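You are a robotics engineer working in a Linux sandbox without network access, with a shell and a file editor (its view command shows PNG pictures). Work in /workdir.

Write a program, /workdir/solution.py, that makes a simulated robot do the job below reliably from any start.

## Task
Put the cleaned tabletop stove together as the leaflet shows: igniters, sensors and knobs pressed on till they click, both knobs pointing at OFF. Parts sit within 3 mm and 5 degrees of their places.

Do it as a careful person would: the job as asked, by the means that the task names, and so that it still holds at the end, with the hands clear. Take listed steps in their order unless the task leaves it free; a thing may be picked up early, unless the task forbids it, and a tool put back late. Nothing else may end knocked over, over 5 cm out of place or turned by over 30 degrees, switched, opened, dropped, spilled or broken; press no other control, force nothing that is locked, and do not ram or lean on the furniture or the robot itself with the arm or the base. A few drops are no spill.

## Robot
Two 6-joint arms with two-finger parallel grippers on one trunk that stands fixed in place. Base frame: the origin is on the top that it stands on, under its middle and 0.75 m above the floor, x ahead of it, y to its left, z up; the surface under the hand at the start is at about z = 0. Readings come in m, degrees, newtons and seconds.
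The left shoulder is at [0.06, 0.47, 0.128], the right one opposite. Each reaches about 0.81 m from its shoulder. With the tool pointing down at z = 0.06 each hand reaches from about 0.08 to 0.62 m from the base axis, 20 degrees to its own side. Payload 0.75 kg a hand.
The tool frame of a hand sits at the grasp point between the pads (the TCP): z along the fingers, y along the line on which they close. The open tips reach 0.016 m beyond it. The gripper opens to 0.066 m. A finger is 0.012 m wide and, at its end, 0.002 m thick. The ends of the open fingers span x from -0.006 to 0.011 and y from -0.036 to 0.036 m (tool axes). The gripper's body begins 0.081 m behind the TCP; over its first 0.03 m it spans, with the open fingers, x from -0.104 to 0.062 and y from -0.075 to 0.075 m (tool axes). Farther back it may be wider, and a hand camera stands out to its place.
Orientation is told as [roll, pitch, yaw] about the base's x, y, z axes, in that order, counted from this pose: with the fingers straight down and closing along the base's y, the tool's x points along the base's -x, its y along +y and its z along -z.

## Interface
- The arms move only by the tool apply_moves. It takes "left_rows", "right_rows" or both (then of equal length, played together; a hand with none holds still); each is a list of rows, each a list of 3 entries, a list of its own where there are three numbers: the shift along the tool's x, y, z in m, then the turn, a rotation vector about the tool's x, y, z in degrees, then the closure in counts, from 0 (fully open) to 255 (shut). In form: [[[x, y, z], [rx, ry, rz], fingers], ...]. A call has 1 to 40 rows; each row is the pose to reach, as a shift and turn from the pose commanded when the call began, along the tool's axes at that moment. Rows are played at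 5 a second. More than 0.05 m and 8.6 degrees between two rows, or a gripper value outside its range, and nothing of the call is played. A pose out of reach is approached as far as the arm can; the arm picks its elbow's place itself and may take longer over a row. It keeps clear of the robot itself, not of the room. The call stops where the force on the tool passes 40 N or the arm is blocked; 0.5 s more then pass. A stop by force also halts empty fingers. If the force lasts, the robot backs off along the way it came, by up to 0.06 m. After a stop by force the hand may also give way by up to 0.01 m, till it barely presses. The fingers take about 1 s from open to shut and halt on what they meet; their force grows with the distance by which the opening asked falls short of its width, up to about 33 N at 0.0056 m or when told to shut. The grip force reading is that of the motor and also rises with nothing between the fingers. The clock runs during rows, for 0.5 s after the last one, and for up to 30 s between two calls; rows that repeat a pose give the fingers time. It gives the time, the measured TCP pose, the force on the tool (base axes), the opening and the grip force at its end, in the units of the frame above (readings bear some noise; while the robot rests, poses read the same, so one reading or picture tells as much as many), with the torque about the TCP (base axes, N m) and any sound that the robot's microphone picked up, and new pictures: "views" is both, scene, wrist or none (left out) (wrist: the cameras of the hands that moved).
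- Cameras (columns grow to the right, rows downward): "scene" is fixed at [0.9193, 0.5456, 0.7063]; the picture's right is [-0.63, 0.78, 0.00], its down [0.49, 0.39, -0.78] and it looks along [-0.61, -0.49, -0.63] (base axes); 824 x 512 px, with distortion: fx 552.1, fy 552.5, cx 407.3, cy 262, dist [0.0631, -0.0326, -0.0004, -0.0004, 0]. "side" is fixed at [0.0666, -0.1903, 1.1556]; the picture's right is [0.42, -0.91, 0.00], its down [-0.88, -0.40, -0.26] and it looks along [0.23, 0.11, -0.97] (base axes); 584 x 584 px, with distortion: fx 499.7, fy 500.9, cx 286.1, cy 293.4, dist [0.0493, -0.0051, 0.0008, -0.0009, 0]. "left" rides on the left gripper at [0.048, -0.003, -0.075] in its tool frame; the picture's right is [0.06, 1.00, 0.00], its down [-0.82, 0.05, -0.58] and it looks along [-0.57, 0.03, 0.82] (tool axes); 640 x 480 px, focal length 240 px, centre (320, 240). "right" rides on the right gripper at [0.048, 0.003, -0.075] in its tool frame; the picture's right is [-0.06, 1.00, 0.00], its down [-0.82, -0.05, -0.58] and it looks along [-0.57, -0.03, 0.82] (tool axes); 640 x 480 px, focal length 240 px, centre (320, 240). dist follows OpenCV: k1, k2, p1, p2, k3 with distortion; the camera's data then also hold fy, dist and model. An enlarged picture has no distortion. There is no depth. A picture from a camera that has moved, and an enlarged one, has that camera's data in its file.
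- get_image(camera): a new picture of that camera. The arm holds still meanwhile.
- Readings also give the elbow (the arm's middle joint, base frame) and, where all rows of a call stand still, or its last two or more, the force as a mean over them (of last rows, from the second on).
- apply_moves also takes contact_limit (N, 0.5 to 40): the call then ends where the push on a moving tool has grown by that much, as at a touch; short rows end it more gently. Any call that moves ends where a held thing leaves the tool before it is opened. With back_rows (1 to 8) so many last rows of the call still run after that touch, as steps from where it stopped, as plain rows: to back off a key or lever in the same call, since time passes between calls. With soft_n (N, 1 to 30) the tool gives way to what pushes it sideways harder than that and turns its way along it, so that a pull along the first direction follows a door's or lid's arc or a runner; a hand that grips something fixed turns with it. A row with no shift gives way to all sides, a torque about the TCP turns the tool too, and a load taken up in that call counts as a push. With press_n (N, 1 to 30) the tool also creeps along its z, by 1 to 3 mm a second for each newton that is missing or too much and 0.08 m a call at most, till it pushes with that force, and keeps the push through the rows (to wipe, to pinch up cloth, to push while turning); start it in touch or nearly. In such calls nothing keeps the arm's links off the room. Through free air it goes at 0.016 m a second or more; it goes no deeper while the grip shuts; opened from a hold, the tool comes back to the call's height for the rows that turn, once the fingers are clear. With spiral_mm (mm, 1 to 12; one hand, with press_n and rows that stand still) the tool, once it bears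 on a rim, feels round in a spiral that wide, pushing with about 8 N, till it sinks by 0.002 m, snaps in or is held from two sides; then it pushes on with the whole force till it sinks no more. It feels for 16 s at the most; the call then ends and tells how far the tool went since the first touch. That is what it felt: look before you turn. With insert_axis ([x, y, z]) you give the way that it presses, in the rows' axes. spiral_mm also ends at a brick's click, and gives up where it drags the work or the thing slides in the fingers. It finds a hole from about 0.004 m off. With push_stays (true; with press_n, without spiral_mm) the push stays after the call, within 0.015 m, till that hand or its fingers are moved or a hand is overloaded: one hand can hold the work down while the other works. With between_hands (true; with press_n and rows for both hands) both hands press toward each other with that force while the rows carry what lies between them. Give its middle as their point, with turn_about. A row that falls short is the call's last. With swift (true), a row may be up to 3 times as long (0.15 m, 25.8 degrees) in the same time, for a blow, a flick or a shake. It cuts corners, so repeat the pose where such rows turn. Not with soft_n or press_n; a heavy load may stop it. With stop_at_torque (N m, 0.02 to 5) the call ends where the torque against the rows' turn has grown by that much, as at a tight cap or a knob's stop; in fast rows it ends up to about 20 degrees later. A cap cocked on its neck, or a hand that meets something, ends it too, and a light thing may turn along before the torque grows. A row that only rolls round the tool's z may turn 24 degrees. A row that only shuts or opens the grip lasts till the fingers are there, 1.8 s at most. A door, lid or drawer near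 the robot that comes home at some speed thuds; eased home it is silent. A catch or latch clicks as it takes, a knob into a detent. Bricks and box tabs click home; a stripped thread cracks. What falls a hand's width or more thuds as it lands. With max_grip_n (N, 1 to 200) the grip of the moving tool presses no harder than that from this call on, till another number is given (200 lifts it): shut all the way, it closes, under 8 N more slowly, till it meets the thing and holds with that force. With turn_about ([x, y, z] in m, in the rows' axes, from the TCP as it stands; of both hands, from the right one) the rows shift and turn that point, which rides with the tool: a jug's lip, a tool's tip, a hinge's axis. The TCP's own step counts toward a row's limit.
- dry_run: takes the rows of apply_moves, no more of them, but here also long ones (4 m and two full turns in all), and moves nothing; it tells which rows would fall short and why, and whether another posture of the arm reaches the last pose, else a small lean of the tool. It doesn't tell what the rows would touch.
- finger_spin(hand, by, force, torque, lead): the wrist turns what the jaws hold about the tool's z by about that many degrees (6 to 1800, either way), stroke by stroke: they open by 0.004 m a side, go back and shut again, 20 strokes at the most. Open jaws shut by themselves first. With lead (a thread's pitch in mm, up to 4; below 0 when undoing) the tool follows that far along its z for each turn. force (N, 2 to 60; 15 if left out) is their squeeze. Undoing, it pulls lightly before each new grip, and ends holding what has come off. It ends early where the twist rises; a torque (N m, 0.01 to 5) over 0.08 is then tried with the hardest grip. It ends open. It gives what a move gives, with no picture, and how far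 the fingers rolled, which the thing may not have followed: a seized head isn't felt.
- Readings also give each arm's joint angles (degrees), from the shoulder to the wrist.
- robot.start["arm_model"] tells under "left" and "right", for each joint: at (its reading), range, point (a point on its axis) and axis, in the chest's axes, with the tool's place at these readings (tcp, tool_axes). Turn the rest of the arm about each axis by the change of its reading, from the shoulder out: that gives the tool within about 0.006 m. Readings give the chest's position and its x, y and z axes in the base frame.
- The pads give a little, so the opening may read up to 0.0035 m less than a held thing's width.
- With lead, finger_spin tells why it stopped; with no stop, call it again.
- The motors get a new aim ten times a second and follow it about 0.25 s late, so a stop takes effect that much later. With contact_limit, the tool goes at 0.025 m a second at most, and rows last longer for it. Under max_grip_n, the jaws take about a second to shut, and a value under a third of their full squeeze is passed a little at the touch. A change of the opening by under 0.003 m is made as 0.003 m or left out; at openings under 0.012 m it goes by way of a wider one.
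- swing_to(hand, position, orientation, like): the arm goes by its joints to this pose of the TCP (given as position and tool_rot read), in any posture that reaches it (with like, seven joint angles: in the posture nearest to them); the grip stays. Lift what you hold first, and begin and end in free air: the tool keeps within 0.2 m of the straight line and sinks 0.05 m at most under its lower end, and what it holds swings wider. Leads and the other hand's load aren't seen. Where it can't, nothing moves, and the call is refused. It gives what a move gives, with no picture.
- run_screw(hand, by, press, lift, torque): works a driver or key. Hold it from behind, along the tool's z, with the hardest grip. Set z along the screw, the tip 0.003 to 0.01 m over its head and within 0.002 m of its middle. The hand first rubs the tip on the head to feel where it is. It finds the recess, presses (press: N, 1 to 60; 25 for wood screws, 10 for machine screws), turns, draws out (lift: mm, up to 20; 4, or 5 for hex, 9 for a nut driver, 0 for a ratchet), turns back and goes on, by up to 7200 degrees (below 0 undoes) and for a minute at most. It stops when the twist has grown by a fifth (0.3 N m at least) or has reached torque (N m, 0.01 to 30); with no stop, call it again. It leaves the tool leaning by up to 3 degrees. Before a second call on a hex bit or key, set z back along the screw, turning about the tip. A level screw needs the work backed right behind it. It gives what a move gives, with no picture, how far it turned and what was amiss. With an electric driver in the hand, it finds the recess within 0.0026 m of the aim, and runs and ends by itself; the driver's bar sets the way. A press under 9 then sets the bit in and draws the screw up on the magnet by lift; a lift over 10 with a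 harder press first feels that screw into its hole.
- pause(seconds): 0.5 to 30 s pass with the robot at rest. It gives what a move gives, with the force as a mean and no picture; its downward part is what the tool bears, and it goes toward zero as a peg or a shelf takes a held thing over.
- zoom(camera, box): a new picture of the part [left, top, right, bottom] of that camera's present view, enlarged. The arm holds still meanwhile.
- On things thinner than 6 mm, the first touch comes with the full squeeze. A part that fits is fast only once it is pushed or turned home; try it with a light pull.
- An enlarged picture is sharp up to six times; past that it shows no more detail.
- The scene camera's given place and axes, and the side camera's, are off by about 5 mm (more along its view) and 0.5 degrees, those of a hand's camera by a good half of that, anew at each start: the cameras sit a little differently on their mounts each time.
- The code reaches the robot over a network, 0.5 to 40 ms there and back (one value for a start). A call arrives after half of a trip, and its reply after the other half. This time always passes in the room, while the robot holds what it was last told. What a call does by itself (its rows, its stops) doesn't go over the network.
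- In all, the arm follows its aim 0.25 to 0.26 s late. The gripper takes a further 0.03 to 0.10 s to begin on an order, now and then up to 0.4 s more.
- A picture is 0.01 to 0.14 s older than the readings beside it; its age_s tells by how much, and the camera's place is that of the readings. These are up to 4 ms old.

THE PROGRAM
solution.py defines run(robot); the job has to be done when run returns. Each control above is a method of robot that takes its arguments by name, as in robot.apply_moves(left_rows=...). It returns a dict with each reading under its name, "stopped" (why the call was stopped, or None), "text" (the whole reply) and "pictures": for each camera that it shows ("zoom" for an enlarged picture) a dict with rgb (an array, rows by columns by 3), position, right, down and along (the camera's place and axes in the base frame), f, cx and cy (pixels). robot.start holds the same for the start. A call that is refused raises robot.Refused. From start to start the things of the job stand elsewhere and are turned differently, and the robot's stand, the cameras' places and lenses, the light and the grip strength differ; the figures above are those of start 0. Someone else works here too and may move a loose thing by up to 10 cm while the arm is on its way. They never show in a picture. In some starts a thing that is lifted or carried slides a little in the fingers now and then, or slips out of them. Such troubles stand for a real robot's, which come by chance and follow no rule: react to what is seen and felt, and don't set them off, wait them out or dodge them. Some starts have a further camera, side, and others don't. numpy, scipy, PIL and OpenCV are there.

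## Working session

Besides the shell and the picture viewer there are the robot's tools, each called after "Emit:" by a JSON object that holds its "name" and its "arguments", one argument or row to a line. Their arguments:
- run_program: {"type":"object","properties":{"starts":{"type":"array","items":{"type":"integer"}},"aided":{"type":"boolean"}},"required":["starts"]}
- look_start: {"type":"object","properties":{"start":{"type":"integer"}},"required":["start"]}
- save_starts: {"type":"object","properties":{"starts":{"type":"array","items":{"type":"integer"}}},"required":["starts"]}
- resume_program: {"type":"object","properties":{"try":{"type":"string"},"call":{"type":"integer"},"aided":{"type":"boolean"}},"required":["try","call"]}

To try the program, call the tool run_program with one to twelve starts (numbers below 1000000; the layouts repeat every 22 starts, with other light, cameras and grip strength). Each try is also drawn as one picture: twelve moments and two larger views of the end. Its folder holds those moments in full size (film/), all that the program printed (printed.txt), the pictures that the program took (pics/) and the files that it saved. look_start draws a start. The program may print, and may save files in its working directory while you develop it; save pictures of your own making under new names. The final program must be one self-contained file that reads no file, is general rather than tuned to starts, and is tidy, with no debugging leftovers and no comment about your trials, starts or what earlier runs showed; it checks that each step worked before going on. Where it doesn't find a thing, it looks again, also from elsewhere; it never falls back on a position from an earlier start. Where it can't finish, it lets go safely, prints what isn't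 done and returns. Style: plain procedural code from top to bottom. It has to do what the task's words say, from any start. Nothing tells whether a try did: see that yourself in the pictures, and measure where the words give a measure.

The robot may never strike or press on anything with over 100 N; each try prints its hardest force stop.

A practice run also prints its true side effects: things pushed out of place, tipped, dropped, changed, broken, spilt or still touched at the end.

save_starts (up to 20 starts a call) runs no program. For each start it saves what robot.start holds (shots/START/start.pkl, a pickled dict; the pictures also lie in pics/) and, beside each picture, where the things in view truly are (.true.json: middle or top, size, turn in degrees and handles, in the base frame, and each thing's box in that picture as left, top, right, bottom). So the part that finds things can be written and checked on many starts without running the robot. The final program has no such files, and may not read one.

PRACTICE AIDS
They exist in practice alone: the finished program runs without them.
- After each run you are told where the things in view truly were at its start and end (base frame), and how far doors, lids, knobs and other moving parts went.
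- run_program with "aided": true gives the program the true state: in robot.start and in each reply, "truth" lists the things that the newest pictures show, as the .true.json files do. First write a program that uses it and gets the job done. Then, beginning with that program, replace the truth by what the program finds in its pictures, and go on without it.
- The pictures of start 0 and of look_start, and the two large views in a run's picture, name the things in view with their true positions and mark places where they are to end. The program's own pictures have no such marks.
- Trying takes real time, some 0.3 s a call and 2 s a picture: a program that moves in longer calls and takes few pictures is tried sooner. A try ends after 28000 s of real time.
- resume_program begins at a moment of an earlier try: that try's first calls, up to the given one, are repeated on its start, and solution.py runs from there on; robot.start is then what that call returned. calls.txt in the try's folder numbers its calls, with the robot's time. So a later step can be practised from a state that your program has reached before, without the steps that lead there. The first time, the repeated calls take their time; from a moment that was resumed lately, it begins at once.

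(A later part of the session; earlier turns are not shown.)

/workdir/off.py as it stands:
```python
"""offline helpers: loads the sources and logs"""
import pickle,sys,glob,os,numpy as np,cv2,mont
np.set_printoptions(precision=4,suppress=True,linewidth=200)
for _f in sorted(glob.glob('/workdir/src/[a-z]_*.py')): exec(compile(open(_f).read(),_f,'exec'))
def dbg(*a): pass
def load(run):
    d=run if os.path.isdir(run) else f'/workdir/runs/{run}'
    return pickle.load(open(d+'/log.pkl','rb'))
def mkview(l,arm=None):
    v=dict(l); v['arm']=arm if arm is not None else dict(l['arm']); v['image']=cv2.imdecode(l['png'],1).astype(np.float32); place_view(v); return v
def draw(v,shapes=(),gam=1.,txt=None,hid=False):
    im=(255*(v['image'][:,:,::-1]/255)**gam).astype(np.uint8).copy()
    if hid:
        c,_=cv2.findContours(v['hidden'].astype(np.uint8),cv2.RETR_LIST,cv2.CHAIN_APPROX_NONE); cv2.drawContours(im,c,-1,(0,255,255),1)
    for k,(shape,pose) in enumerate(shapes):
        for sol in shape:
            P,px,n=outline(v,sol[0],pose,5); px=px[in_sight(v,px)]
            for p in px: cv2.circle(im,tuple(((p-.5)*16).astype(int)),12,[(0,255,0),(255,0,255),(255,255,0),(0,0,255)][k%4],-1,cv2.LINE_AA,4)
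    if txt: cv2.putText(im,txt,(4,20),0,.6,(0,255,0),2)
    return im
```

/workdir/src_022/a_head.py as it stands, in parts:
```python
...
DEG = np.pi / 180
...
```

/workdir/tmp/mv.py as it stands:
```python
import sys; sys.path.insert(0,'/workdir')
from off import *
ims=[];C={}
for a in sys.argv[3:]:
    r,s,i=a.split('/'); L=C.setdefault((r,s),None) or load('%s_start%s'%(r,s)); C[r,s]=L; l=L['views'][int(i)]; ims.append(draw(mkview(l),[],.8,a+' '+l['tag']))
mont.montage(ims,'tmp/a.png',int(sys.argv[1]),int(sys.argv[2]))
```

Emit:
{"name": "run_program", "arguments": {
  "starts": [66,67,68,69,70,71,72,73,75,77,79,82],
  "aided": true
}}

```text
start 66: the program ran to its end; ended at 1056 s after 639 calls; force stops 0; side effects: none; picture: runs/023_start66/film.png
truly, at the start (base frame, m): drip ring middle [0.502, 0.245, 0.008], turned -85.0 degrees; large burner base middle [0.244, 0.388, 0.014], turned -118.0 degrees; large flame ring middle [0.341, 0.398, 0.008], turned -87.0 degrees; large burner cap middle [0.323, 0.48, 0.007], turned -78.0 degrees; pan support middle [0.268, 0.241, 0.034], turned -89.0 degrees; knob bezel middle [0.122, 0.071, 0.004], turned -58.0 degrees; drip ring middle [0.527, -0.347, 0.008], turned -93.0 degrees; small burner base middle [0.277, -0.49, 0.014], turned -106.0 degrees; small flame ring middle [0.357, -0.485, 0.008], turned -74.0 degrees; small burner cap middle [0.443, -0.473, 0.007], turned -85.0 degrees; pan support middle [0.205, -0.351, 0.034], turned -95.0 degrees; knob bezel middle [0.325, -0.337, 0.004], turned -101.0 degrees; igniter middle [0.183, -0.075, 0.017], turned -176.0 degrees; flame sensor middle [0.186, 0.012, 0.017], turned -143.0 degrees; stove knob middle [0.213, 0.071, 0.013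], turned -121.0 degrees; igniter middle [0.246, -0.048, 0.017], turned -175.0 degrees
truly, at the end (base frame, m): drip ring middle [0.428, 0.036, 0.066], turned -87.0 degrees; large burner base middle [0.428, 0.036, 0.077], turned -173.0 degrees; large flame ring middle [0.428, 0.037, 0.093], turned -162.0 degrees; large burner cap middle [0.428, 0.037, 0.102], turned -138.0 degrees; pan support middle [0.428, 0.034, 0.092], turned 91.0 degrees; knob bezel middle [0.31, 0.037, 0.062], turned -29.0 degrees; drip ring middle [0.427, -0.147, 0.066], turned -83.0 degrees; small burner base middle [0.428, -0.147, 0.077], turned 12.0 degrees; small flame ring middle [0.429, -0.147, 0.093], turned -58.0 degrees; small burner cap middle [0.43, -0.147, 0.102], turned -25.0 degrees; pan support middle [0.427, -0.147, 0.092], turned -90.0 degrees; knob bezel middle [0.31, -0.147, 0.062], turned -100.0 degrees; igniter middle [0.402, -0.119, 0.08], turned -145.0 degrees; flame sensor middle [0.402, 0.009, 0.08], turned -163.0 degrees; stove knob middle [0.31, 0.037, 0.079], turned -90.0 degrees; igniter middle [0.402, 0.065, 0.08], turned 138.0 degrees
The stove is put together.

start 67: the program ran to its end; ended at 2349 s after 1059 calls; force stops 0; side effects: none; picture: runs/023_start67/film.png
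truly, at the start (base frame, m): drip ring middle [0.515, 0.246, 0.008], turned -101.0 degrees; large burner base middle [0.241, 0.37, 0.014], turned -92.0 degrees; large flame ring middle [0.337, 0.4, 0.008], turned -72.0 degrees; large burner cap middle [0.209, 0.449, 0.007], turned -77.0 degrees; pan support middle [0.27, 0.238, 0.034], turned -94.0 degrees; knob bezel middle [0.226, 0.131, 0.004], turned -89.0 degrees; drip ring middle [0.558, -0.351, 0.008], turned -93.0 degrees; small burner base middle [0.331, -0.475, 0.014], turned -60.0 degrees; small flame ring middle [0.412, -0.354, 0.008], turned -108.0 degrees; small burner cap middle [0.458, -0.509, 0.007], turned -92.0 degrees; pan support middle [0.295, -0.343, 0.034], turned -90.0 degrees; knob bezel middle [0.227, -0.186, 0.004], turned -70.0 degrees; igniter middle [0.231, -0.113, 0.017], turned -144.0 degrees; flame sensor middle [0.218, 0.013, 0.017], turned -150.0 degrees; stove knob middle [0.186, 0.072, 0.013], turned -102.0 degrees; igniter middle [0.234, -0.045, 0.017], turned 144.0 degrees
truly, at the end (base frame, m): drip ring middle [0.428, 0.036, 0.066], turned -114.0 degrees; large burner base middle [0.241, 0.37, 0.014], turned -92.0 degrees; large flame ring middle [0.337, 0.4, 0.008], turned -72.0 degrees; large burner cap middle [0.209, 0.449, 0.007], turned -77.0 degrees; pan support middle [0.27, 0.238, 0.034], turned -94.0 degrees; knob bezel middle [0.226, 0.131, 0.004], turned -89.0 degrees; drip ring middle [0.63, -0.412, 0.008], turned -92.0 degrees; small burner base middle [0.331, -0.475, 0.014], turned -60.0 degrees; small flame ring middle [0.412, -0.354, 0.008], turned -108.0 degrees; small burner cap middle [0.458, -0.509, 0.007], turned -92.0 degrees; pan support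 middle [0.295, -0.343, 0.034], turned -90.0 degrees; knob bezel middle [0.227, -0.186, 0.004], turned -70.0 degrees; igniter middle [0.402, -0.119, 0.08], turned -106.0 degrees; flame sensor middle [0.402, 0.009, 0.08], turned -165.0 degrees; stove knob middle [0.186, 0.072, 0.013], turned -102.0 degrees; igniter middle [0.402, 0.065, 0.08], turned 157.0 degrees
drip ring: it was not found
drip ring: it was not found
drip ring: it was not found
drip ring: it was not found
drip ring: it was not found
drip ring: it was not found
drip ring: it was not found
Stopped: the drip ring could not be fitted. Not fitted: drip ring, large burner base, small burner base, large flame ring, small flame ring, large burner cap, small burner cap, pan support, pan support, bezel, bezel, knob, knob.

start 68: the program ran to its end; ended at 954 s after 577 calls; force stops 0; side effects: none; picture: runs/023_start68/film.png
truly, at the start (base frame, m): drip ring middle [0.531, 0.245, 0.008], turned -90.0 degrees; large burner base middle [0.218, 0.376, 0.014], turned -113.0 degrees; large flame ring middle [0.344, 0.271, 0.008], turned -109.0 degrees; large burner cap middle [0.347, 0.501, 0.007], turned -97.0 degrees; pan support middle [0.201, 0.236, 0.034], turned -89.0 degrees; knob bezel middle [0.142, 0.023, 0.004], turned -89.0 degrees; drip ring middle [0.508, -0.352, 0.008], turned -86.0 degrees; small burner base middle [0.241, -0.505, 0.014], turned -103.0 degrees; small flame ring middle [0.37, -0.488, 0.008], turned -118.0 degrees; small burner cap middle [0.48, -0.462, 0.007], turned -87.0 degrees; pan support middle [0.29, -0.36, 0.034], turned -93.0 degrees; knob bezel middle [0.167, -0.239, 0.004], turned -59.0 degrees; igniter middle [0.239, -0.027, 0.017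], turned -164.0 degrees; flame sensor middle [0.195, 0.011, 0.017], turned -166.0 degrees; stove knob middle [0.213, 0.069, 0.013], turned -117.0 degrees; igniter middle [0.255, -0.121, 0.017], turned 171.0 degrees
truly, at the end (base frame, m): drip ring middle [0.429, 0.037, 0.066], turned -60.0 degrees; large burner base middle [0.428, 0.037, 0.077], turned 173.0 degrees; large flame ring middle [0.427, 0.037, 0.093], turned -138.0 degrees; large burner cap middle [0.426, 0.037, 0.102], turned -156.0 degrees; pan support middle [0.43, 0.037, 0.092], turned 0.0 degrees; knob bezel middle [0.31, 0.036, 0.062], turned -163.0 degrees; drip ring middle [0.428, -0.148, 0.066], turned -88.0 degrees; small burner base middle [0.428, -0.147, 0.077], turned -13.0 degrees; small flame ring middle [0.429, -0.147, 0.093], turned -103.0 degrees; small burner cap middle [0.429, -0.148, 0.102], turned -27.0 degrees; pan support middle [0.43, -0.149, 0.092], turned 0.0 degrees; knob bezel middle [0.311, -0.147, 0.062], turned -103.0 degrees; igniter middle [0.402, 0.065, 0.08], turned 152.0 degrees; flame sensor middle [0.402, 0.009, 0.08], turned 180.0 degrees; stove knob middle [0.31, 0.037, 0.079], turned -90.0 degrees; igniter middle [0.402, -0.119, 0.08], turned 109.0 degrees
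The stove is put together.

start 69: the program ran to its end; ended at 1105 s after 691 calls; force stops 0; side effects: none; picture: runs/023_start69/film.png
truly, at the start (base frame, m): drip ring middle [0.461, 0.146, 0.008], turned -84.0 degrees; large burner base middle [0.142, 0.203, 0.014], turned -73.0 degrees; large flame ring middle [0.332, 0.263, 0.008], turned -89.0 degrees; large burner cap middle [0.276, 0.36, 0.007], turned -121.0 degrees; pan support middle [0.295, 0.133, 0.034], turned -90.0 degrees; knob bezel middle [0.202, 0.025, 0.004], turned -76.0 degrees; drip ring middle [0.535, -0.471, 0.008], turned -85.0 degrees; small burner base middle [0.195, -0.58, 0.014], turned -121.0 degrees; small flame ring middle [0.348, -0.602, 0.008], turned -96.0 degrees; small burner cap middle [0.425, -0.578, 0.007], turned -93.0 degrees; pan support middle [0.27, -0.458, 0.034], turned -88.0 degrees; knob bezel middle [0.126, -0.208, 0.004], turned -69.0 degrees; igniter middle [0.248, -0.123, 0.017], turned 154.0 degrees; flame sensor middle [0.188, -0.084, 0.017], turned 179.0 degrees; stove knob middle [0.238, -0.046, 0.013], turned -125.0 degrees; igniter middle [0.249, -0.188, 0.017], turned 169.0 degrees
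truly, at the end (base frame, m): drip ring middle [0.429, -0.062, 0.066], turned -89.0 degrees; large burner base middle [0.428, -0.063, 0.077], turned 3.0 degrees; large flame ring middle [0.427, -0.064, 0.093], turned -45.0 degrees; large burner cap middle [0.428, -0.065, 0.102], turned 133.0 degrees; pan support middle [0.429, -0.06, 0.092], turned 180.0 degrees; knob bezel middle [0.31, -0.062, 0.062], turned -151.0 degrees; drip ring middle [0.428, -0.248, 0.066], turned -54.0 degrees; small burner base middle [0.428, -0.247, 0.077], turned -92.0 degrees; small flame ring middle [0.428, -0.247, 0.093], turned -66.0 degrees; small burner cap middle [0.429, -0.247, 0.102], turned -34.0 degrees; pan support middle [0.427, -0.247, 0.092], turned -90.0 degrees; knob bezel middle [0.31, -0.247, 0.062], turned -145.0 degrees; igniter middle [0.402, -0.035, 0.08], turned -85.0 degrees; flame sensor middle [0.402, -0.091, 0.08], turned 161.0 degrees; stove knob middle [0.31, -0.063, 0.079], turned -90.0 degrees; igniter middle [0.402, -0.219, 0.08], turned 121.0 degrees
pan support: stopped in row 7 (right hand): the held thing left the tool; the commanded pose is now the measured one
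The stove is put together.

start 70: the program ran to its end; ended at 1013 s after 614 calls; force stops 0; side effects: none; picture: runs/023_start70/film.png
truly, at the start (base frame, m): drip ring middle [0.465, 0.233, 0.008], turned -90.0 degrees; large burner base middle [0.17, 0.273, 0.014], turned -74.0 degrees; large flame ring middle [0.327, 0.391, 0.008], turned -84.0 degrees; large burner cap middle [0.271, 0.476, 0.007], turned -72.0 degrees; pan support middle [0.307, 0.241, 0.034], turned -91.0 degrees; knob bezel middle [0.146, 0.042, 0.004], turned -69.0 degrees; drip ring middle [0.508, -0.367, 0.008], turned -102.0 degrees; small burner base middle [0.163, -0.352, 0.014], turned -115.0 degrees; small flame ring middle [0.335, -0.487, 0.008], turned -97.0 degrees; small burner cap middle [0.488, -0.492, 0.007], turned -89.0 degrees; pan support middle [0.285, -0.347, 0.034], turned -86.0 degrees; knob bezel middle [0.21, -0.224, 0.004], turned -99.0 degrees; igniter middle [0.232, -0.023, 0.017], turned 169.0 degrees; flame sensor middle [0.184, -0.027, 0.017], turned -179.0 degrees; stove knob middle [0.223, 0.06, 0.013], turned -159.0 degrees; igniter middle [0.257, -0.126, 0.017], turned -165.0 degrees
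truly, at the end (base frame, m): drip ring middle [0.428, 0.036, 0.066], turned -60.0 degrees; large burner base middle [0.428, 0.037, 0.077], turned -104.0 degrees; large flame ring middle [0.428, 0.037, 0.093], turned -161.0 degrees; large burner cap middle [0.428, 0.036, 0.102], turned -121.0 degrees; pan support middle [0.428, 0.036, 0.092], turned 89.0 degrees; knob bezel middle [0.31, 0.036, 0.062], turned -174.0 degrees; drip ring middle [0.427, -0.146, 0.066], turned -68.0 degrees; small burner base middle [0.428, -0.147, 0.077], turned -145.0 degrees; small flame ring middle [0.429, -0.146, 0.093], turned -81.0 degrees; small burner cap middle [0.429, -0.146, 0.102], turned -58.0 degrees; pan support middle [0.425, -0.147, 0.092], turned 0.0 degrees; knob bezel middle [0.31, -0.147, 0.062], turned -129.0 degrees; igniter middle [0.402, 0.065, 0.08], turned -133.0 degrees; flame sensor middle [0.402, 0.009, 0.08], turned 165.0 degrees; stove knob middle [0.31, 0.037, 0.079], turned -90.0 degrees; igniter middle [0.402, -0.119, 0.08], turned 135.0 degrees
large burner cap: it does not sit right
The stove is put together.

start 71: the program ran to its end; ended at 1072 s after 642 calls; force stops 0; side effects: none; picture: runs/023_start71/film.png
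truly, at the start (base frame, m): drip ring middle [0.532, 0.252, 0.008], turned -87.0 degrees; large burner base middle [0.165, 0.312, 0.014], turned -112.0 degrees; large flame ring middle [0.343, 0.353, 0.008], turned -97.0 degrees; large burner cap middle [0.213, 0.476, 0.007], turned -108.0 degrees; pan support middle [0.296, 0.234, 0.034], turned -90.0 degrees; knob bezel middle [0.17, 0.133, 0.004], turned -97.0 degrees; drip ring middle [0.497, -0.346, 0.008], turned -89.0 degrees; small burner base middle [0.22, -0.498, 0.014], turned -90.0 degrees; small flame ring middle [0.427, -0.479, 0.008], turned -89.0 degrees; small burner cap middle [0.509, -0.463, 0.007], turned -66.0 degrees; pan support middle [0.266, -0.361, 0.034], turned -91.0 degrees; knob bezel middle [0.111, -0.122, 0.004], turned -58.0 degrees; igniter middle [0.251, -0.146, 0.017], turned 145.0 degrees; flame sensor middle [0.188, -0.023, 0.017], turned 180.0 degrees; stove knob middle [0.179, 0.058, 0.013], turned -143.0 degrees; igniter middle [0.24, -0.186, 0.017], turned -165.0 degrees
truly, at the end (base frame, m): drip ring middle [0.428, 0.036, 0.066], turned -75.0 degrees; large burner base middle [0.428, 0.036, 0.077], turned -172.0 degrees; large flame ring middle [0.428, 0.035, 0.093], turned 166.0 degrees; large burner cap middle [0.428, 0.035, 0.102], turned -141.0 degrees; pan support middle [0.427, 0.036, 0.092], turned 91.0 degrees; knob bezel middle [0.31, 0.036, 0.062], turned -24.0 degrees; drip ring middle [0.429, -0.147, 0.066], turned -72.0 degrees; small burner base middle [0.428, -0.147, 0.077], turned -83.0 degrees; small flame ring middle [0.429, -0.147, 0.093], turned -74.0 degrees; small burner cap middle [0.429, -0.147, 0.102], turned -5.0 degrees; pan support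 middle [0.428, -0.146, 0.092], turned -90.0 degrees; knob bezel middle [0.31, -0.147, 0.062], turned -132.0 degrees; igniter middle [0.402, 0.065, 0.08], turned -126.0 degrees; flame sensor middle [0.402, 0.009, 0.08], turned 165.0 degrees; stove knob middle [0.31, 0.037, 0.079], turned -90.0 degrees; igniter middle [0.402, -0.119, 0.08], turned -45.0 degrees
large burner cap: stopped in row 12 (left hand): the held thing left the tool; the commanded pose is now the measured one
large burner cap: stopped in row 24 (left hand): the held thing left the tool; the commanded pose is now the measured one
The stove is put together.

start 72: the program ran to its end; ended at 904 s after 547 calls; force stops 0; side effects: none; picture: runs/023_start72/film.png
truly, at the start (base frame, m): drip ring middle [0.465, 0.15, 0.008], turned -78.0 degrees; large burner base middle [0.159, 0.274, 0.014], turned -80.0 degrees; large flame ring middle [0.336, 0.265, 0.008], turned -90.0 degrees; large burner cap middle [0.324, 0.346, 0.007], turned -113.0 degrees; pan support middle [0.278, 0.138, 0.034], turned -94.0 degrees; knob bezel middle [0.182, 0.016, 0.004], turned -97.0 degrees; drip ring middle [0.434, -0.428, 0.008], turned -92.0 degrees; small burner base middle [0.175, -0.597, 0.014], turned -106.0 degrees; small flame ring middle [0.373, -0.604, 0.008], turned -96.0 degrees; small burner cap middle [0.454, -0.549, 0.007], turned -92.0 degrees; pan support middle [0.271, -0.455, 0.034], turned -88.0 degrees; knob bezel middle [0.184, -0.333, 0.004], turned -81.0 degrees; igniter middle [0.251, -0.12, 0.017], turned 177.0 degrees; flame sensor middle [0.189, -0.16, 0.017], turned -172.0 degrees; stove knob middle [0.22, -0.056, 0.013], turned -95.0 degrees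; igniter middle [0.235, -0.176, 0.017], turned -179.0 degrees
truly, at the end (base frame, m): drip ring middle [0.427, -0.063, 0.066], turned -76.0 degrees; large burner base middle [0.428, -0.063, 0.077], turned -19.0 degrees; large flame ring middle [0.429, -0.063, 0.093], turned -42.0 degrees; large burner cap middle [0.429, -0.064, 0.102], turned 130.0 degrees; pan support middle [0.427, -0.062, 0.092], turned -180.0 degrees; knob bezel middle [0.31, -0.063, 0.062], turned -172.0 degrees; drip ring middle [0.427, -0.247, 0.066], turned -66.0 degrees; small burner base middle [0.428, -0.247, 0.077], turned 31.0 degrees; small flame ring middle [0.428, -0.246, 0.093], turned -65.0 degrees; small burner cap middle [0.428, -0.246, 0.102], turned -63.0 degrees; pan support middle [0.428, -0.247, 0.092], turned -90.0 degrees; knob bezel middle [0.31, -0.246, 0.062], turned -123.0 degrees; igniter middle [0.402, -0.035, 0.08], turned -64.0 degrees; flame sensor middle [0.402, -0.275, 0.08], turned 151.0 degrees; stove knob middle [0.31, -0.063, 0.079], turned -90.0 degrees; igniter middle [0.402, -0.219, 0.08], turned 46.0 degrees
The stove is put together.

start 73: the program ran to its end; ended at 929 s after 567 calls; force stops 0; side effects: none; picture: runs/023_start73/film.png
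truly, at the start (base frame, m): drip ring middle [0.505, 0.203, 0.008], turned -81.0 degrees; large burner base middle [0.142, 0.191, 0.014], turned -56.0 degrees; large flame ring middle [0.325, 0.318, 0.008], turned -96.0 degrees; large burner cap middle [0.302, 0.424, 0.007], turned -101.0 degrees; pan support middle [0.306, 0.195, 0.034], turned -89.0 degrees; knob bezel middle [0.143, 0.046, 0.004], turned -79.0 degrees; drip ring middle [0.491, -0.403, 0.008], turned -82.0 degrees; small burner base middle [0.19, -0.554, 0.014], turned -73.0 degrees; small flame ring middle [0.335, -0.551, 0.008], turned -88.0 degrees; small burner cap middle [0.506, -0.547, 0.007], turned -105.0 degrees; pan support middle [0.261, -0.409, 0.034], turned -92.0 degrees; knob bezel middle [0.225, -0.288, 0.004], turned -75.0 degrees; igniter middle [0.192, -0.03, 0.017], turned -172.0 degrees; flame sensor middle [0.17, -0.098, 0.017], turned -154.0 degrees; stove knob middle [0.221, 0.017, 0.013], turned -118.0 degrees; igniter middle [0.227, -0.082, 0.017], turned 153.0 degrees
truly, at the end (base frame, m): drip ring middle [0.428, -0.013, 0.066], turned -82.0 degrees; large burner base middle [0.428, -0.013, 0.077], turned -56.0 degrees; large flame ring middle [0.428, -0.013, 0.093], turned -66.0 degrees; large burner cap middle [0.428, -0.012, 0.102], turned -161.0 degrees; pan support middle [0.428, -0.013, 0.092], turned 0.0 degrees; knob bezel middle [0.31, -0.013, 0.062], turned -21.0 degrees; drip ring middle [0.429, -0.197, 0.066], turned -51.0 degrees; small burner base middle [0.428, -0.197, 0.077], turned 46.0 degrees; small flame ring middle [0.429, -0.197, 0.093], turned -58.0 degrees; small burner cap middle [0.429, -0.197, 0.102], turned -46.0 degrees; pan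 support middle [0.428, -0.196, 0.092], turned -90.0 degrees; knob bezel middle [0.31, -0.197, 0.062], turned -90.0 degrees; igniter middle [0.402, 0.015, 0.08], turned -141.0 degrees; flame sensor middle [0.402, -0.041, 0.08], turned -176.0 degrees; stove knob middle [0.31, -0.013, 0.079], turned -90.0 degrees; igniter middle [0.402, -0.169, 0.08], turned 33.0 degrees
The stove is put together.

start 75: the program ran to its end; ended at 2594 s after 1184 calls; force stops 0; side effects: none; picture: runs/023_start75/film.png
truly, at the start (base frame, m): drip ring middle [0.501, 0.139, 0.008], turned -95.0 degrees; large burner base middle [0.118, 0.136, 0.014], turned -91.0 degrees; large flame ring middle [0.338, 0.264, 0.008], turned -82.0 degrees; large burner cap middle [0.342, 0.363, 0.007], turned -109.0 degrees; pan support middle [0.295, 0.133, 0.034], turned -90.0 degrees; knob bezel middle [0.173, -0.005, 0.004], turned -81.0 degrees; drip ring middle [0.455, -0.434, 0.008], turned -86.0 degrees; small burner base middle [0.178, -0.584, 0.014], turned -116.0 degrees; small flame ring middle [0.338, -0.589, 0.008], turned -87.0 degrees; small burner cap middle [0.559, -0.568, 0.007], turned -123.0 degrees; pan support middle [0.28, -0.456, 0.034], turned -88.0 degrees; knob bezel middle [0.223, -0.342, 0.004], turned -90.0 degrees; igniter middle [0.196, -0.176, 0.017], turned -179.0 degrees; flame sensor middle [0.191, -0.135, 0.017], turned -169.0 degrees; stove knob middle [0.185, -0.081, 0.013], turned -121.0 degrees; igniter middle [0.228, -0.167, 0.017], turned 172.0 degrees
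truly, at the end (base frame, m): drip ring middle [0.427, -0.064, 0.066], turned -93.0 degrees; large burner base middle [0.428, -0.064, 0.077], turned -7.0 degrees; large flame ring middle [0.427, -0.064, 0.093], turned -9.0 degrees; large burner cap middle [0.427, -0.064, 0.102], turned -35.0 degrees; pan support middle [0.3, 0.095, 0.062], turned -85.0 degrees; knob bezel middle [0.173, -0.005, 0.004], turned -81.0 degrees; drip ring middle [0.429, -0.248, 0.066], turned -44.0 degrees; small burner base middle [0.428, -0.248, 0.077], turned -39.0 degrees; small flame ring middle [0.427, -0.248, 0.093], turned -87.0 degrees; small burner cap middle [0.427, -0.248, 0.102], turned -109.0 degrees; pan support middle [0.28, -0.456, 0.034], turned -88.0 degrees; knob bezel middle [0.223, -0.342, 0.004], turned -90.0 degrees; igniter middle [0.402, -0.219, 0.08], turned 90.0 degrees; flame sensor middle [0.402, -0.091, 0.08], turned 178.0 degrees; stove knob middle [0.185, -0.081, 0.013], turned -121.0 degrees; igniter middle [0.402, -0.035, 0.08], turned -97.0 degrees
pan support: it has shifted in the fingers
putting back the pan support: it has shifted in the fingers
pan support: it was not found
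pan support: it was not found
pan support: it was not found
pan support: it was not found
pan support: it was not found
pan support: it was not found
Stopped: the pan support could not be fitted. Not fitted: pan support, pan support, bezel, bezel, knob, knob.

start 77: the program ran to its end; ended at 957 s after 574 calls; force stops 0; side effects: none; picture: runs/023_start77/film.png
truly, at the start (base frame, m): drip ring middle [0.455, 0.241, 0.008], turned -85.0 degrees; large burner base middle [0.257, 0.412, 0.014], turned -99.0 degrees; large flame ring middle [0.354, 0.375, 0.008], turned -88.0 degrees; large burner cap middle [0.344, 0.46, 0.007], turned -110.0 degrees; pan support middle [0.273, 0.243, 0.034], turned -86.0 degrees; knob bezel middle [0.203, 0.106, 0.004], turned -59.0 degrees; drip ring middle [0.462, -0.325, 0.008], turned -91.0 degrees; small burner base middle [0.13, -0.338, 0.014], turned -100.0 degrees; small flame ring middle [0.331, -0.474, 0.008], turned -66.0 degrees; small burner cap middle [0.46, -0.476, 0.007], turned -94.0 degrees; pan support middle [0.301, -0.351, 0.034], turned -91.0 degrees; knob bezel middle [0.229, -0.19, 0.004], turned -81.0 degrees; igniter middle [0.25, -0.048, 0.017], turned 165.0 degrees; flame sensor middle [0.171, -0.036, 0.017], turned 154.0 degrees; stove knob middle [0.212, 0.022, 0.013], turned -129.0 degrees; igniter middle [0.218, -0.039, 0.017], turned 171.0 degrees
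truly, at the end (base frame, m): drip ring middle [0.429, 0.036, 0.066], turned -92.0 degrees; large burner base middle [0.428, 0.037, 0.077], turned -174.0 degrees; large flame ring middle [0.429, 0.036, 0.093], turned -163.0 degrees; large burner cap middle [0.428, 0.036, 0.102], turned -110.0 degrees; pan support middle [0.43, 0.035, 0.092], turned -179.0 degrees; knob bezel middle [0.31, 0.038, 0.062], turned 1.0 degrees; drip ring middle [0.428, -0.147, 0.066], turned -89.0 degrees; small burner base middle [0.428, -0.147, 0.077], turned -159.0 degrees; small flame ring middle [0.428, -0.147, 0.093], turned -50.0 degrees; small burner cap middle [0.428, -0.147, 0.102], turned -48.0 degrees; pan support middle [0.428, -0.147, 0.092], turned -90.0 degrees; knob bezel middle [0.31, -0.147, 0.062], turned 129.0 degrees; igniter middle [0.402, -0.119, 0.08], turned -75.0 degrees; flame sensor middle [0.402, 0.009, 0.08], turned 131.0 degrees; stove knob middle [0.31, 0.037, 0.079], turned -90.0 degrees; igniter middle [0.402, 0.065, 0.08], turned 157.0 degrees
The stove is put together.

start 79: the program ran to its end; ended at 937 s after 568 calls; force stops 0; side effects: none; picture: runs/023_start79/film.png
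truly, at the start (base frame, m): drip ring middle [0.502, 0.139, 0.008], turned -95.0 degrees; large burner base middle [0.217, 0.276, 0.014], turned -86.0 degrees; large flame ring middle [0.336, 0.26, 0.008], turned -93.0 degrees; large burner cap middle [0.282, 0.395, 0.007], turned -62.0 degrees; pan support middle [0.281, 0.137, 0.034], turned -87.0 degrees; knob bezel middle [0.178, 0.022, 0.004], turned -66.0 degrees; drip ring middle [0.48, -0.457, 0.008], turned -97.0 degrees; small burner base middle [0.181, -0.598, 0.014], turned -69.0 degrees; small flame ring middle [0.432, -0.581, 0.008], turned -120.0 degrees; small burner cap middle [0.511, -0.591, 0.007], turned -59.0 degrees; pan support middle [0.27, -0.454, 0.034], turned -96.0 degrees; knob bezel middle [0.121, -0.211, 0.004], turned -114.0 degrees; igniter middle [0.236, -0.208, 0.017], turned 166.0 degrees; flame sensor middle [0.195, -0.163, 0.017], turned 171.0 degrees; stove knob middle [0.189, -0.068, 0.013], turned -94.0 degrees; igniter middle [0.204, -0.213, 0.017], turned -179.0 degrees
truly, at the end (base frame, m): drip ring middle [0.427, -0.064, 0.066], turned -94.0 degrees; large burner base middle [0.428, -0.063, 0.077], turned -131.0 degrees; large flame ring middle [0.427, -0.063, 0.093], turned -47.0 degrees; large burner cap middle [0.427, -0.063, 0.102], turned -167.0 degrees; pan support middle [0.428, -0.064, 0.092], turned 179.0 degrees; knob bezel middle [0.31, -0.063, 0.062], turned -156.0 degrees; drip ring middle [0.428, -0.247, 0.066], turned -35.0 degrees; small burner base middle [0.428, -0.247, 0.077], turned -38.0 degrees; small flame ring middle [0.428, -0.247, 0.093], turned -89.0 degrees; small burner cap middle [0.428, -0.247, 0.102], turned -28.0 degrees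; pan support middle [0.429, -0.246, 0.092], turned -90.0 degrees; knob bezel middle [0.31, -0.247, 0.062], turned 171.0 degrees; igniter middle [0.402, -0.035, 0.08], turned 105.0 degrees; flame sensor middle [0.402, -0.275, 0.08], turned 163.0 degrees; stove knob middle [0.31, -0.063, 0.079], turned -90.0 degrees; igniter middle [0.402, -0.219, 0.08], turned 89.0 degrees
The stove is put together.

start 82: the program ran to its end; ended at 949 s after 565 calls; force stops 0; side effects: none; picture: runs/023_start82/film.png
truly, at the start (base frame, m): drip ring middle [0.417, 0.188, 0.008], turned -88.0 degrees; large burner base middle [0.186, 0.317, 0.014], turned -91.0 degrees; large flame ring middle [0.293, 0.315, 0.008], turned -102.0 degrees; large burner cap middle [0.235, 0.41, 0.007], turned -75.0 degrees; pan support middle [0.213, 0.193, 0.034], turned -90.0 degrees; knob bezel middle [0.083, 0.042, 0.004], turned -98.0 degrees; drip ring middle [0.415, -0.393, 0.008], turned -90.0 degrees; small burner base middle [0.215, -0.516, 0.014], turned -116.0 degrees; small flame ring middle [0.298, -0.52, 0.008], turned -120.0 degrees; small burner cap middle [0.376, -0.509, 0.007], turned -87.0 degrees; pan support middle [0.245, -0.393, 0.034], turned -90.0 degrees; knob bezel middle [0.125, -0.277, 0.004], turned -80.0 degrees; igniter middle [0.184, -0.007, 0.017], turned -149.0 degrees; flame sensor middle [0.178, -0.045, 0.017], turned -178.0 degrees; stove knob middle [0.125, -0.028, 0.013], turned -117.0 degrees; igniter middle [0.153, -0.095, 0.017], turned 152.0 degrees
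truly, at the end (base frame, m): drip ring middle [0.378, -0.013, 0.066], turned -78.0 degrees; large burner base middle [0.378, -0.014, 0.077], turned -136.0 degrees; large flame ring middle [0.378, -0.014, 0.093], turned -163.0 degrees; large burner cap middle [0.378, -0.013, 0.102], turned -30.0 degrees; pan support middle [0.379, -0.014, 0.092], turned 89.0 degrees; knob bezel middle [0.26, -0.014, 0.062], turned 6.0 degrees; drip ring middle [0.378, -0.198, 0.066], turned -89.0 degrees; small burner base middle [0.378, -0.197, 0.077], turned 32.0 degrees; small flame ring middle [0.378, -0.198, 0.093], turned -122.0 degrees; small burner cap middle [0.378, -0.198, 0.102], turned -12.0 degrees; pan support middle [0.378, -0.197, 0.092], turned 180.0 degrees; knob bezel middle [0.26, -0.198, 0.062], turned -155.0 degrees; igniter middle [0.352, 0.015, 0.08], turned -45.0 degrees; flame sensor middle [0.352, -0.041, 0.08], turned 159.0 degrees; stove knob middle [0.26, -0.013, 0.079], turned -91.0 degrees; igniter middle [0.352, -0.169, 0.08], turned 135.0 degrees
The stove is put together.
```

```bash
cd /workdir && grep -v "  sink\|  press" runs/023_start67/dbg.txt | sed -n '/== drip/,$p' | head -30; echo; grep -v "  sink\|  press" runs/023_start75/dbg.txt | sed -n '/== pan/,$p' | head -30;  echo; grep -v "  press" runs/023_start70/dbg.txt | sed -n '/== large burner cap/,/== small burner cap/p' | head -60; echo; grep -v "  sink\|  press" runs/023_start71/dbg.txt | sed -n '/== large burner cap/,/== small burner cap/p' | head -40; echo; grep -v "  sink\|  press" runs/023_start69/dbg.txt | sed -n '/== pan/,/== bezel/p' | head -40
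```

```text
238 == drip ring left 0.2 pitch -8 [ 0.518  0.242 -0.   ]
249 lowered 4 [-1.3  0.5 -1.4] [-0.116  0.165 -0.141]
250 gap 0.0026 0.0022 32.8
252 in hand 49 0.78 1 [-2.7 -0.9 -0.2] [ 0.414  0.011 -0.063] 0.0026
256 lowered 4 [-0.51  -0.051  0.603] [-0.175  0.445  0.015]
262 rests [ 1.  -1.3  0.8] 9.5 0.2
266 check 50 0.89 [ 0.681 -0.653  0.051] [ 0.142 -0.066 -0.   ]
266 == drip ring right 0.0 pitch 0 [ 0.552 -0.355 -0.002]
273 lost drip ring 52 0.1036036036036036 [ 0.553 -0.355 -0.002]
273 MOVED
276 lost drip ring 53 0.027450980392156862 [ 0.553 -0.355 -0.002]
278 lost drip ring 54 0.09259259259259259 [ 0.553 -0.355 -0.002]
301 lost drip ring 63 0.034482758620689655 [ 0.553 -0.355 -0.002]
305 lost drip ring 65 0.07407407407407407 [ 0.553 -0.355 -0.002]
385 TROUBLE drip ring it was not found
389 lost drip ring 101 0.035856573705179286 [ 0.553 -0.355 -0.002]
391 lost drip ring 102 0.10138248847926268 [ 0.553 -0.355 -0.002]
413 lost drip ring 111 0.04310344827586207 [ 0.553 -0.355 -0.002]
417 lost drip ring 113 0.08088235294117647 [ 0.553 -0.355 -0.002]
497 TROUBLE drip ring it was not found
501 lost drip ring 149 0.027888446215139442 [ 0.553 -0.355 -0.002]
503 lost drip ring 150 0.09174311926605505 [ 0.553 -0.355 -0.002]
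525 lost drip ring 159 0.08 [ 0.553 -0.355 -0.002]
529 lost drip ring 161 0.0948905109489051 [ 0.553 -0.355 -0.002]
609 TROUBLE drip ring it was not found
613 lost drip ring 197 0.03187250996015936 [ 0.553 -0.355 -0.002]
615 lost drip ring 198 0.06912442396313365 [ 0.553 -0.355 -0.002]
637 lost drip ring 207 0.022922636103151862 [ 0.553 -0.355 -0.002]
641 lost drip ring 209 0.1037037037037037 [ 0.553 -0.355 -0.002]
721 TROUBLE drip ring it was not found

382 == pan support right 6.0 pitch -23 [ 0.299  0.135 -0.001]
385 lost pan support 76 0.46325878594249204 [ 0.299  0.135 -0.001]
385 found pan support 76 0.92 [ 0.303  0.137 -0.   ]
390 lowered 3 [-0.4 -1.5 -0.1] [-0.498 -0.334  0.013]
391 gap 0.0056 0.0054 25.6
393 TROUBLE pan support it has shifted in the fingers
398 == pan support right 5.9 pitch -23 [0.303 0.137 0.   ]
400 lost pan support 78 0.08945686900958466 [0.303 0.137 0.   ]
400 MOVED
405 lost pan support 79 0.06060606060606061 [0.303 0.137 0.   ]
409 lost pan support 81 0.10909090909090909 [0.303 0.137 0.   ]
420 found plate 84 1.0 [ 0.504  0.35  -0.001]
434 lost pan support 89 0.03324808184143223 [0.303 0.137 0.   ]
436 lost pan support 90 0.05649717514124294 [0.303 0.137 0.   ]
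442 lost pan support 93 0.12933753943217666 [0.303 0.137 0.   ]
532 TROUBLE pan support it was not found
536 lost pan support 126 0.06734006734006734 [0.303 0.137 0.   ]
540 lost pan support 128 0.11636363636363636 [0.303 0.137 0.   ]
564 lost pan support 136 0.043256997455470736 [0.303 0.137 0.   ]
566 lost pan support 137 0.05337078651685393 [0.303 0.137 0.   ]
572 lost pan support 140 0.11280487804878049 [0.303 0.137 0.   ]
662 TROUBLE pan support it was not found
666 lost pan support 173 0.057432432432432436 [0.303 0.137 0.   ]
670 lost pan support 175 0.10869565217391304 [0.303 0.137 0.   ]
694 lost pan support 183 0.048223350253807105 [0.303 0.137 0.   ]
696 lost pan support 184 0.0647887323943662 [0.303 0.137 0.   ]
702 lost pan support 187 0.12349397590361445 [0.303 0.137 0.   ]
792 TROUBLE pan support it was not found
796 lost pan support 220 0.03367003367003367 [0.303 0.137 0.   ]
800 lost pan support 222 0.10909090909090909 [0.303 0.137 0.   ]

352 == large burner cap left 1.6 pitch -16 [0.268 0.478 0.   ]
362 lowered 4 [-0.475  0.119  0.533] [-0.46   0.019 -0.275]
363 gap 0.0554 0.0551 32.8
365 in hand 67 0.93 1 [-0.287 -0.14   0.233] [ 0.023 -0.077  0.032] 0.0554
369 lowered 4 [-0.6  0.8 -1. ] [ 0.211  0.189 -0.049]
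370   sink [ 0.8 -0.3  3.5] 0.4
371   sink [0.277 0.214 0.685] -0.6
372   sink [ 0.5  0.  -0.7] 3.6
373   sink [ 0.8 -0.5 -0.7] 5.9
374 rests [ 1.4 -1.  -0.6] 7.6 0.4
378 check 68 0.97 [ 2.3 -0.8 -0.8] [0.066 0.209 0.   ]
380 check 69 1.0 [ 2.3 -1.2 -0.6] [-0.014 -0.305  0.   ]
380 TROUBLE large burner cap it does not sit right
380 == large burner cap left 4.4 pitch -23 [0.427 0.038 0.094]
387 lowered 3 [-0.042 -0.126 -0.256] [ 0.076 -0.173  0.121]
388 gap 0.0554 0.0551 32.0
390 in hand 72 0.97 1 [-0.649 -0.293  0.051] [ 0.1 -1.  -0. ] 0.0554
396 lowered 6 [-0.9  0.1 -0. ] [-0.135  0.326 -0.019]
397   sink [-0.5 -0.1  5.8] -1.2
398   sink [-0.2 -0.2  3.3] -0.8
399   sink [-0.  -0.3  1.7] -0.2
400   sink [ 0.482 -0.616 -0.324] 2.3
401   sink [ 1.  -1.4 -0.4] 5.1
402 rests [ 2.1 -2.4 -0.3] 8.6 -0.4
406 check 73 0.97 [ 1.2 -0.6 -0.3] [0.067 0.152 0.   ]
406 == small burner cap right 0.1 pitch 0 [ 0.486 -0.49   0.   ]

373 == large burner cap left 3.0 pitch 16 [ 0.207  0.477 -0.   ]
382 lowered 3 [-0.7  0.2 -0.4] [-0.079 -0.084  0.071]
383 gap 0.0558 0.0551 27.1
384    reply: stopped in row 12 (left hand): the held thing left the tool; the commanded pose is now the measured one thud []
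384 TROUBLE large burner cap stopped in row 12 (left hand): the held thing left the tool; the commanded pose is now the measured one
389 lost large burner cap 74 0.0 [0.207 0.477 0.001]
389 found large burner cap 74 0.95 [ 0.252  0.472 -0.   ]
389 == large burner cap left 2.3 pitch -16 [ 0.252  0.472 -0.   ]
397 lowered 4 [-0.059 -0.296 -0.121] [-0.262  0.152  0.098]
398 gap 0.0554 0.0551 26.6
399    reply: stopped in row 24 (left hand): the held thing left the tool; the commanded pose is now the measured one thud []
399 TROUBLE large burner cap stopped in row 24 (left hand): the held thing left the tool; the commanded pose is now the measured one
404 lost large burner cap 77 0.0 [0.252 0.472 0.   ]
408 found large burner cap 79 1.0 [0.437 0.165 0.   ]
408 == large burner cap left 1.8 pitch -16 [0.437 0.165 0.   ]
416 lowered 4 [-0.3 -0.7 -0.2] [-0.134  0.116  0.066]
417 gap 0.0554 0.0551 27.0
419 in hand 82 0.93 1 [ 0.5 -0.2  0.8] [ 0.062 -0.288  0.016] 0.0554
424 lowered 5 [ 0.426 -0.294  0.549] [ 0.225 -0.014  0.029]
429 rests [ 0.2   -0.525 -0.607] 7.8 -0.2
433 check 83 0.96 [ 0.8 -1.6  0. ] [-0.025  0.072 -0.   ]
433 == small burner cap right 0.0 pitch 0 [ 0.509 -0.461 -0.002]

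399 == pan support right 5.5 pitch -23 [ 0.294  0.131 -0.001]
407 lowered 3 [ 0.3 -0.3  0.8] [-0.27  -0.397 -0.211]
408 gap 0.0055 0.0054 33.3
409    reply: stopped in row 7 (right hand): the held thing left the tool; the commanded pose is now the measured one None []
409 TROUBLE pan support stopped in row 7 (right hand): the held thing left the tool; the commanded pose is now the measured one
417 lost pan support 78 0.1705685618729097 [0.294 0.131 0.   ]
417 found pan support 78 0.75 [ 0.299  0.107 -0.   ]
417 == pan support right 4.3 pitch -16 [ 0.299  0.107 -0.   ]
427 lowered 3 [-0.     0.154  0.648] [-0.109 -0.042 -0.101]
428 gap 0.0055 0.0054 33.4
431 in hand 81 0.72 1 [-2.9  1.1  0. ] [ 0.017  0.633 -0.082] 0.0055
437 lowered 6 [-1.3 -0.7 -2. ] [-0.046  0.569 -0.095]
444 rests [-0.8  0.5 -0.6] 6.7 -2.5
448 check 82 0.67 [1.4 1.9 0.8] [-0.8 -0.  -0.4]
448 == pan support right 0.0 pitch 0 [ 0.262 -0.459 -0.001]
456 lowered 4 [-1.   0.3 -0.5] [-0.04  -0.053 -0.045]
457 gap 0.0055 0.0054 32.6
459 in hand 85 0.76 1 [-0.6  1.7  0.2] [ 0.4 -3.2 -0.3] 0.0055
463 lowered 4 [0.8 0.8 1. ] [-1.8 -0.8  0. ]
472 rests [ 0.7 -1.2 -1.2] 11.3 -1.4
476 check 86 0.66 [-1.   0.  -0.2] [ 0.149 -0.183  0.424]
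476 == bezel right 0.0 pitch 0 [0.2   0.025 0.001]
```

View /workdir/runs/023_start75/film.png

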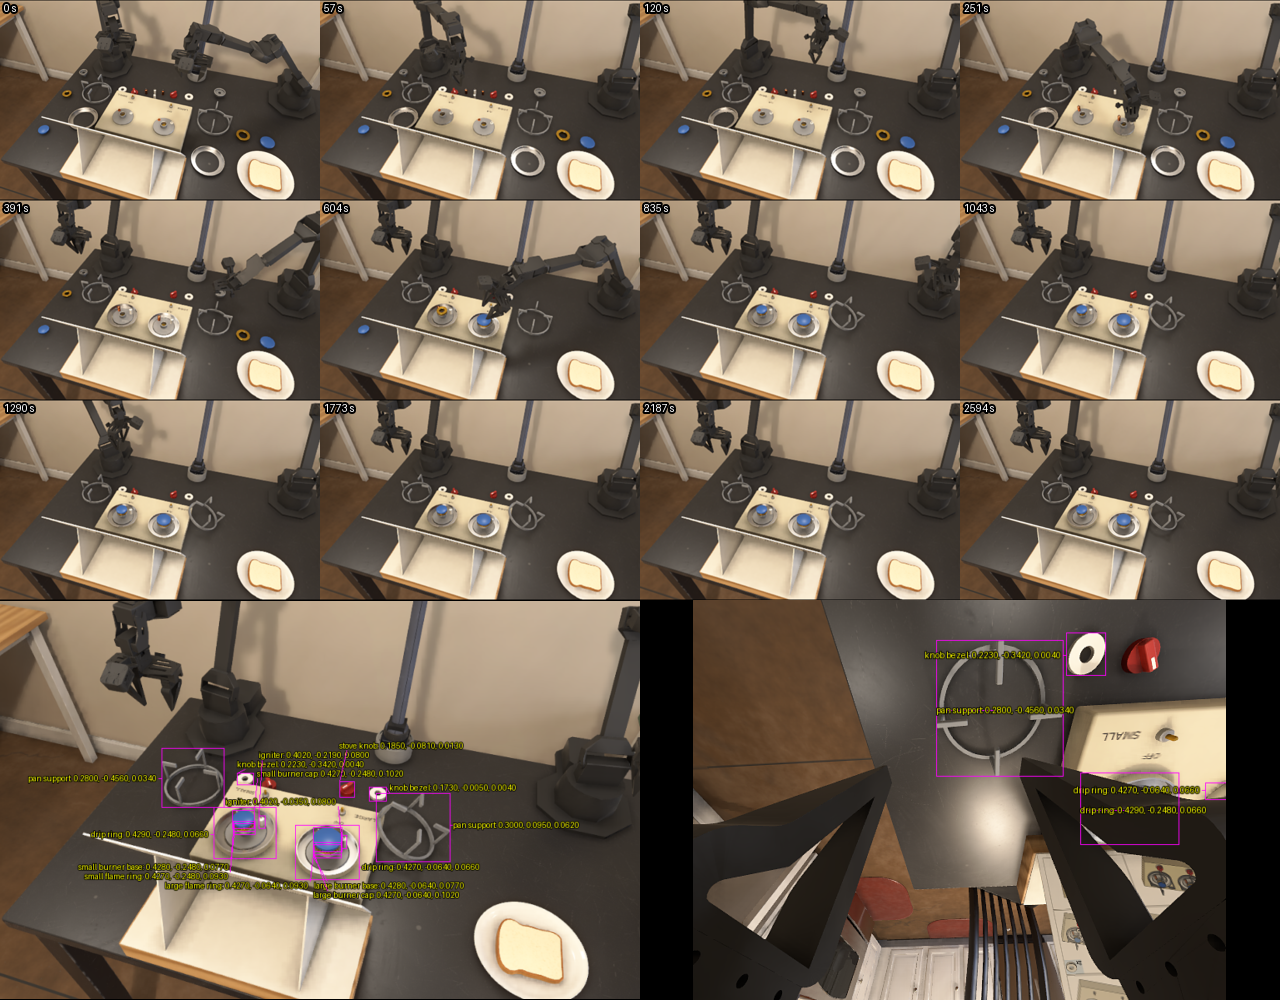

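```bash
cd /workdir && cat > tmp/mo.py <<'EOF'
import sys; sys.path.insert(0,'/workdir')
from off import *
r,s=sys.argv[1].split('/'); L=load('%s_start%s'%(r,s)); a,b=map(int,sys.argv[2:4])
for m in L['moves']:
    if a<=m['call']<=b:
        n=m['name']; R=m['reply']; print(m['call'],n,R['clock'],R[n+'_position'],R[n+'_tool_rot'],'F',R[n+'_contact_force'],'gap',R[n+'_finger_gap'],R[n+'_gripper_force'],R.get('heard'),R.get('stopped'),np.round(m['joints']/DEG))
EOF
python3 tmp/mo.py 023/75 388 400; python3 tmp/mv.py 3 520 023/75/77 023/75/78 023/75/79 023/67/52 023/67/53 023/67/54
```

```text
388 right 658.5 [0.2953, 0.0793, 0.0766] [3.2, 20.8, -89.7] F [0.8, 0.2, 1.6] gap 0.0244 0.0 None None [ 65.  39.  63.   7.  58. 153.]
389 right 660.0 [0.2957, 0.0797, 0.0676] [3.3, 20.7, -89.6] F [-0.9, -0.5, 1.7] gap 0.0244 0.1 None None [ 65.  40.  63.   7.  57. 152.]
390 right 661.4 [0.2952, 0.0781, 0.0627] [3.3, 20.5, -89.4] F [1.3, 1.0, 1.7] gap 0.0244 0.0 None None [ 65.  40.  64.   7.  56. 152.]
391 right 662.7 [0.2946, 0.0773, 0.0585] [3.4, 20.6, -89.5] F [1.0, 1.1, 1.2] gap 0.0056 25.6 None None [ 65.  39.  65.   7.  55. 152.]
392 right 671.2 [0.328, -0.1116, 0.197] [-3.9, 26.5, 110.3] F [3.4, 6.7, -1.7] gap 0.0056 26.1 None None [ 63.  28.  61. -23. 106. -52.]
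393 right 674.8 [0.3712, -0.0574, 0.1964] [0.6, 27.1, 177.9] F [-2.4, -4.2, 4.7] gap 0.0152 26.2 None None [  62.   23.   68.  -25.   78. -113.]
394 right 683.3 [0.2475, 0.0477, 0.1874] [0.4, 17.8, -50.7] F [-2.4, -5.6, -3.7] gap 0.0023 26.2 None None [ 64.  36.  46.  16.  90. 116.]
395 right 686.5 [0.2971, 0.0773, 0.1185] [3.5, 20.4, -90.1] F [0.1, 2.7, -0.6] gap 0.0023 26.2 None None [ 65.  37.  58.   6.  65. 154.]
396 right 687.4 [0.2971, 0.0774, 0.1185] [3.5, 20.4, -90.1] F [1.0, 3.6, 0.9] gap 0.0023 25.7 None None [ 65.  37.  57.   6.  65. 154.]
397 right 688.5 [0.2968, 0.0773, 0.118] [3.4, 20.4, -90.2] F [2.5, 4.6, -0.2] gap 0.0241 0.1 None None [ 65.  37.  58.   6.  65. 154.]
398 right 690.2 [0.2996, 0.0775, 0.167] [3.7, 20.3, -91.3] F [-1.5, -5.2, -1.9] gap 0.0241 0.1 None None [ 65.  38.  48.   5.  75. 156.]
399 right 692.4 [0.2962, 0.0796, 0.1229] [3.2, 21.0, -90.1] F [-0.4, 2.2, -0.2] gap 0.0241 0.1 None None [ 65.  37.  57.   6.  66. 154.]
```

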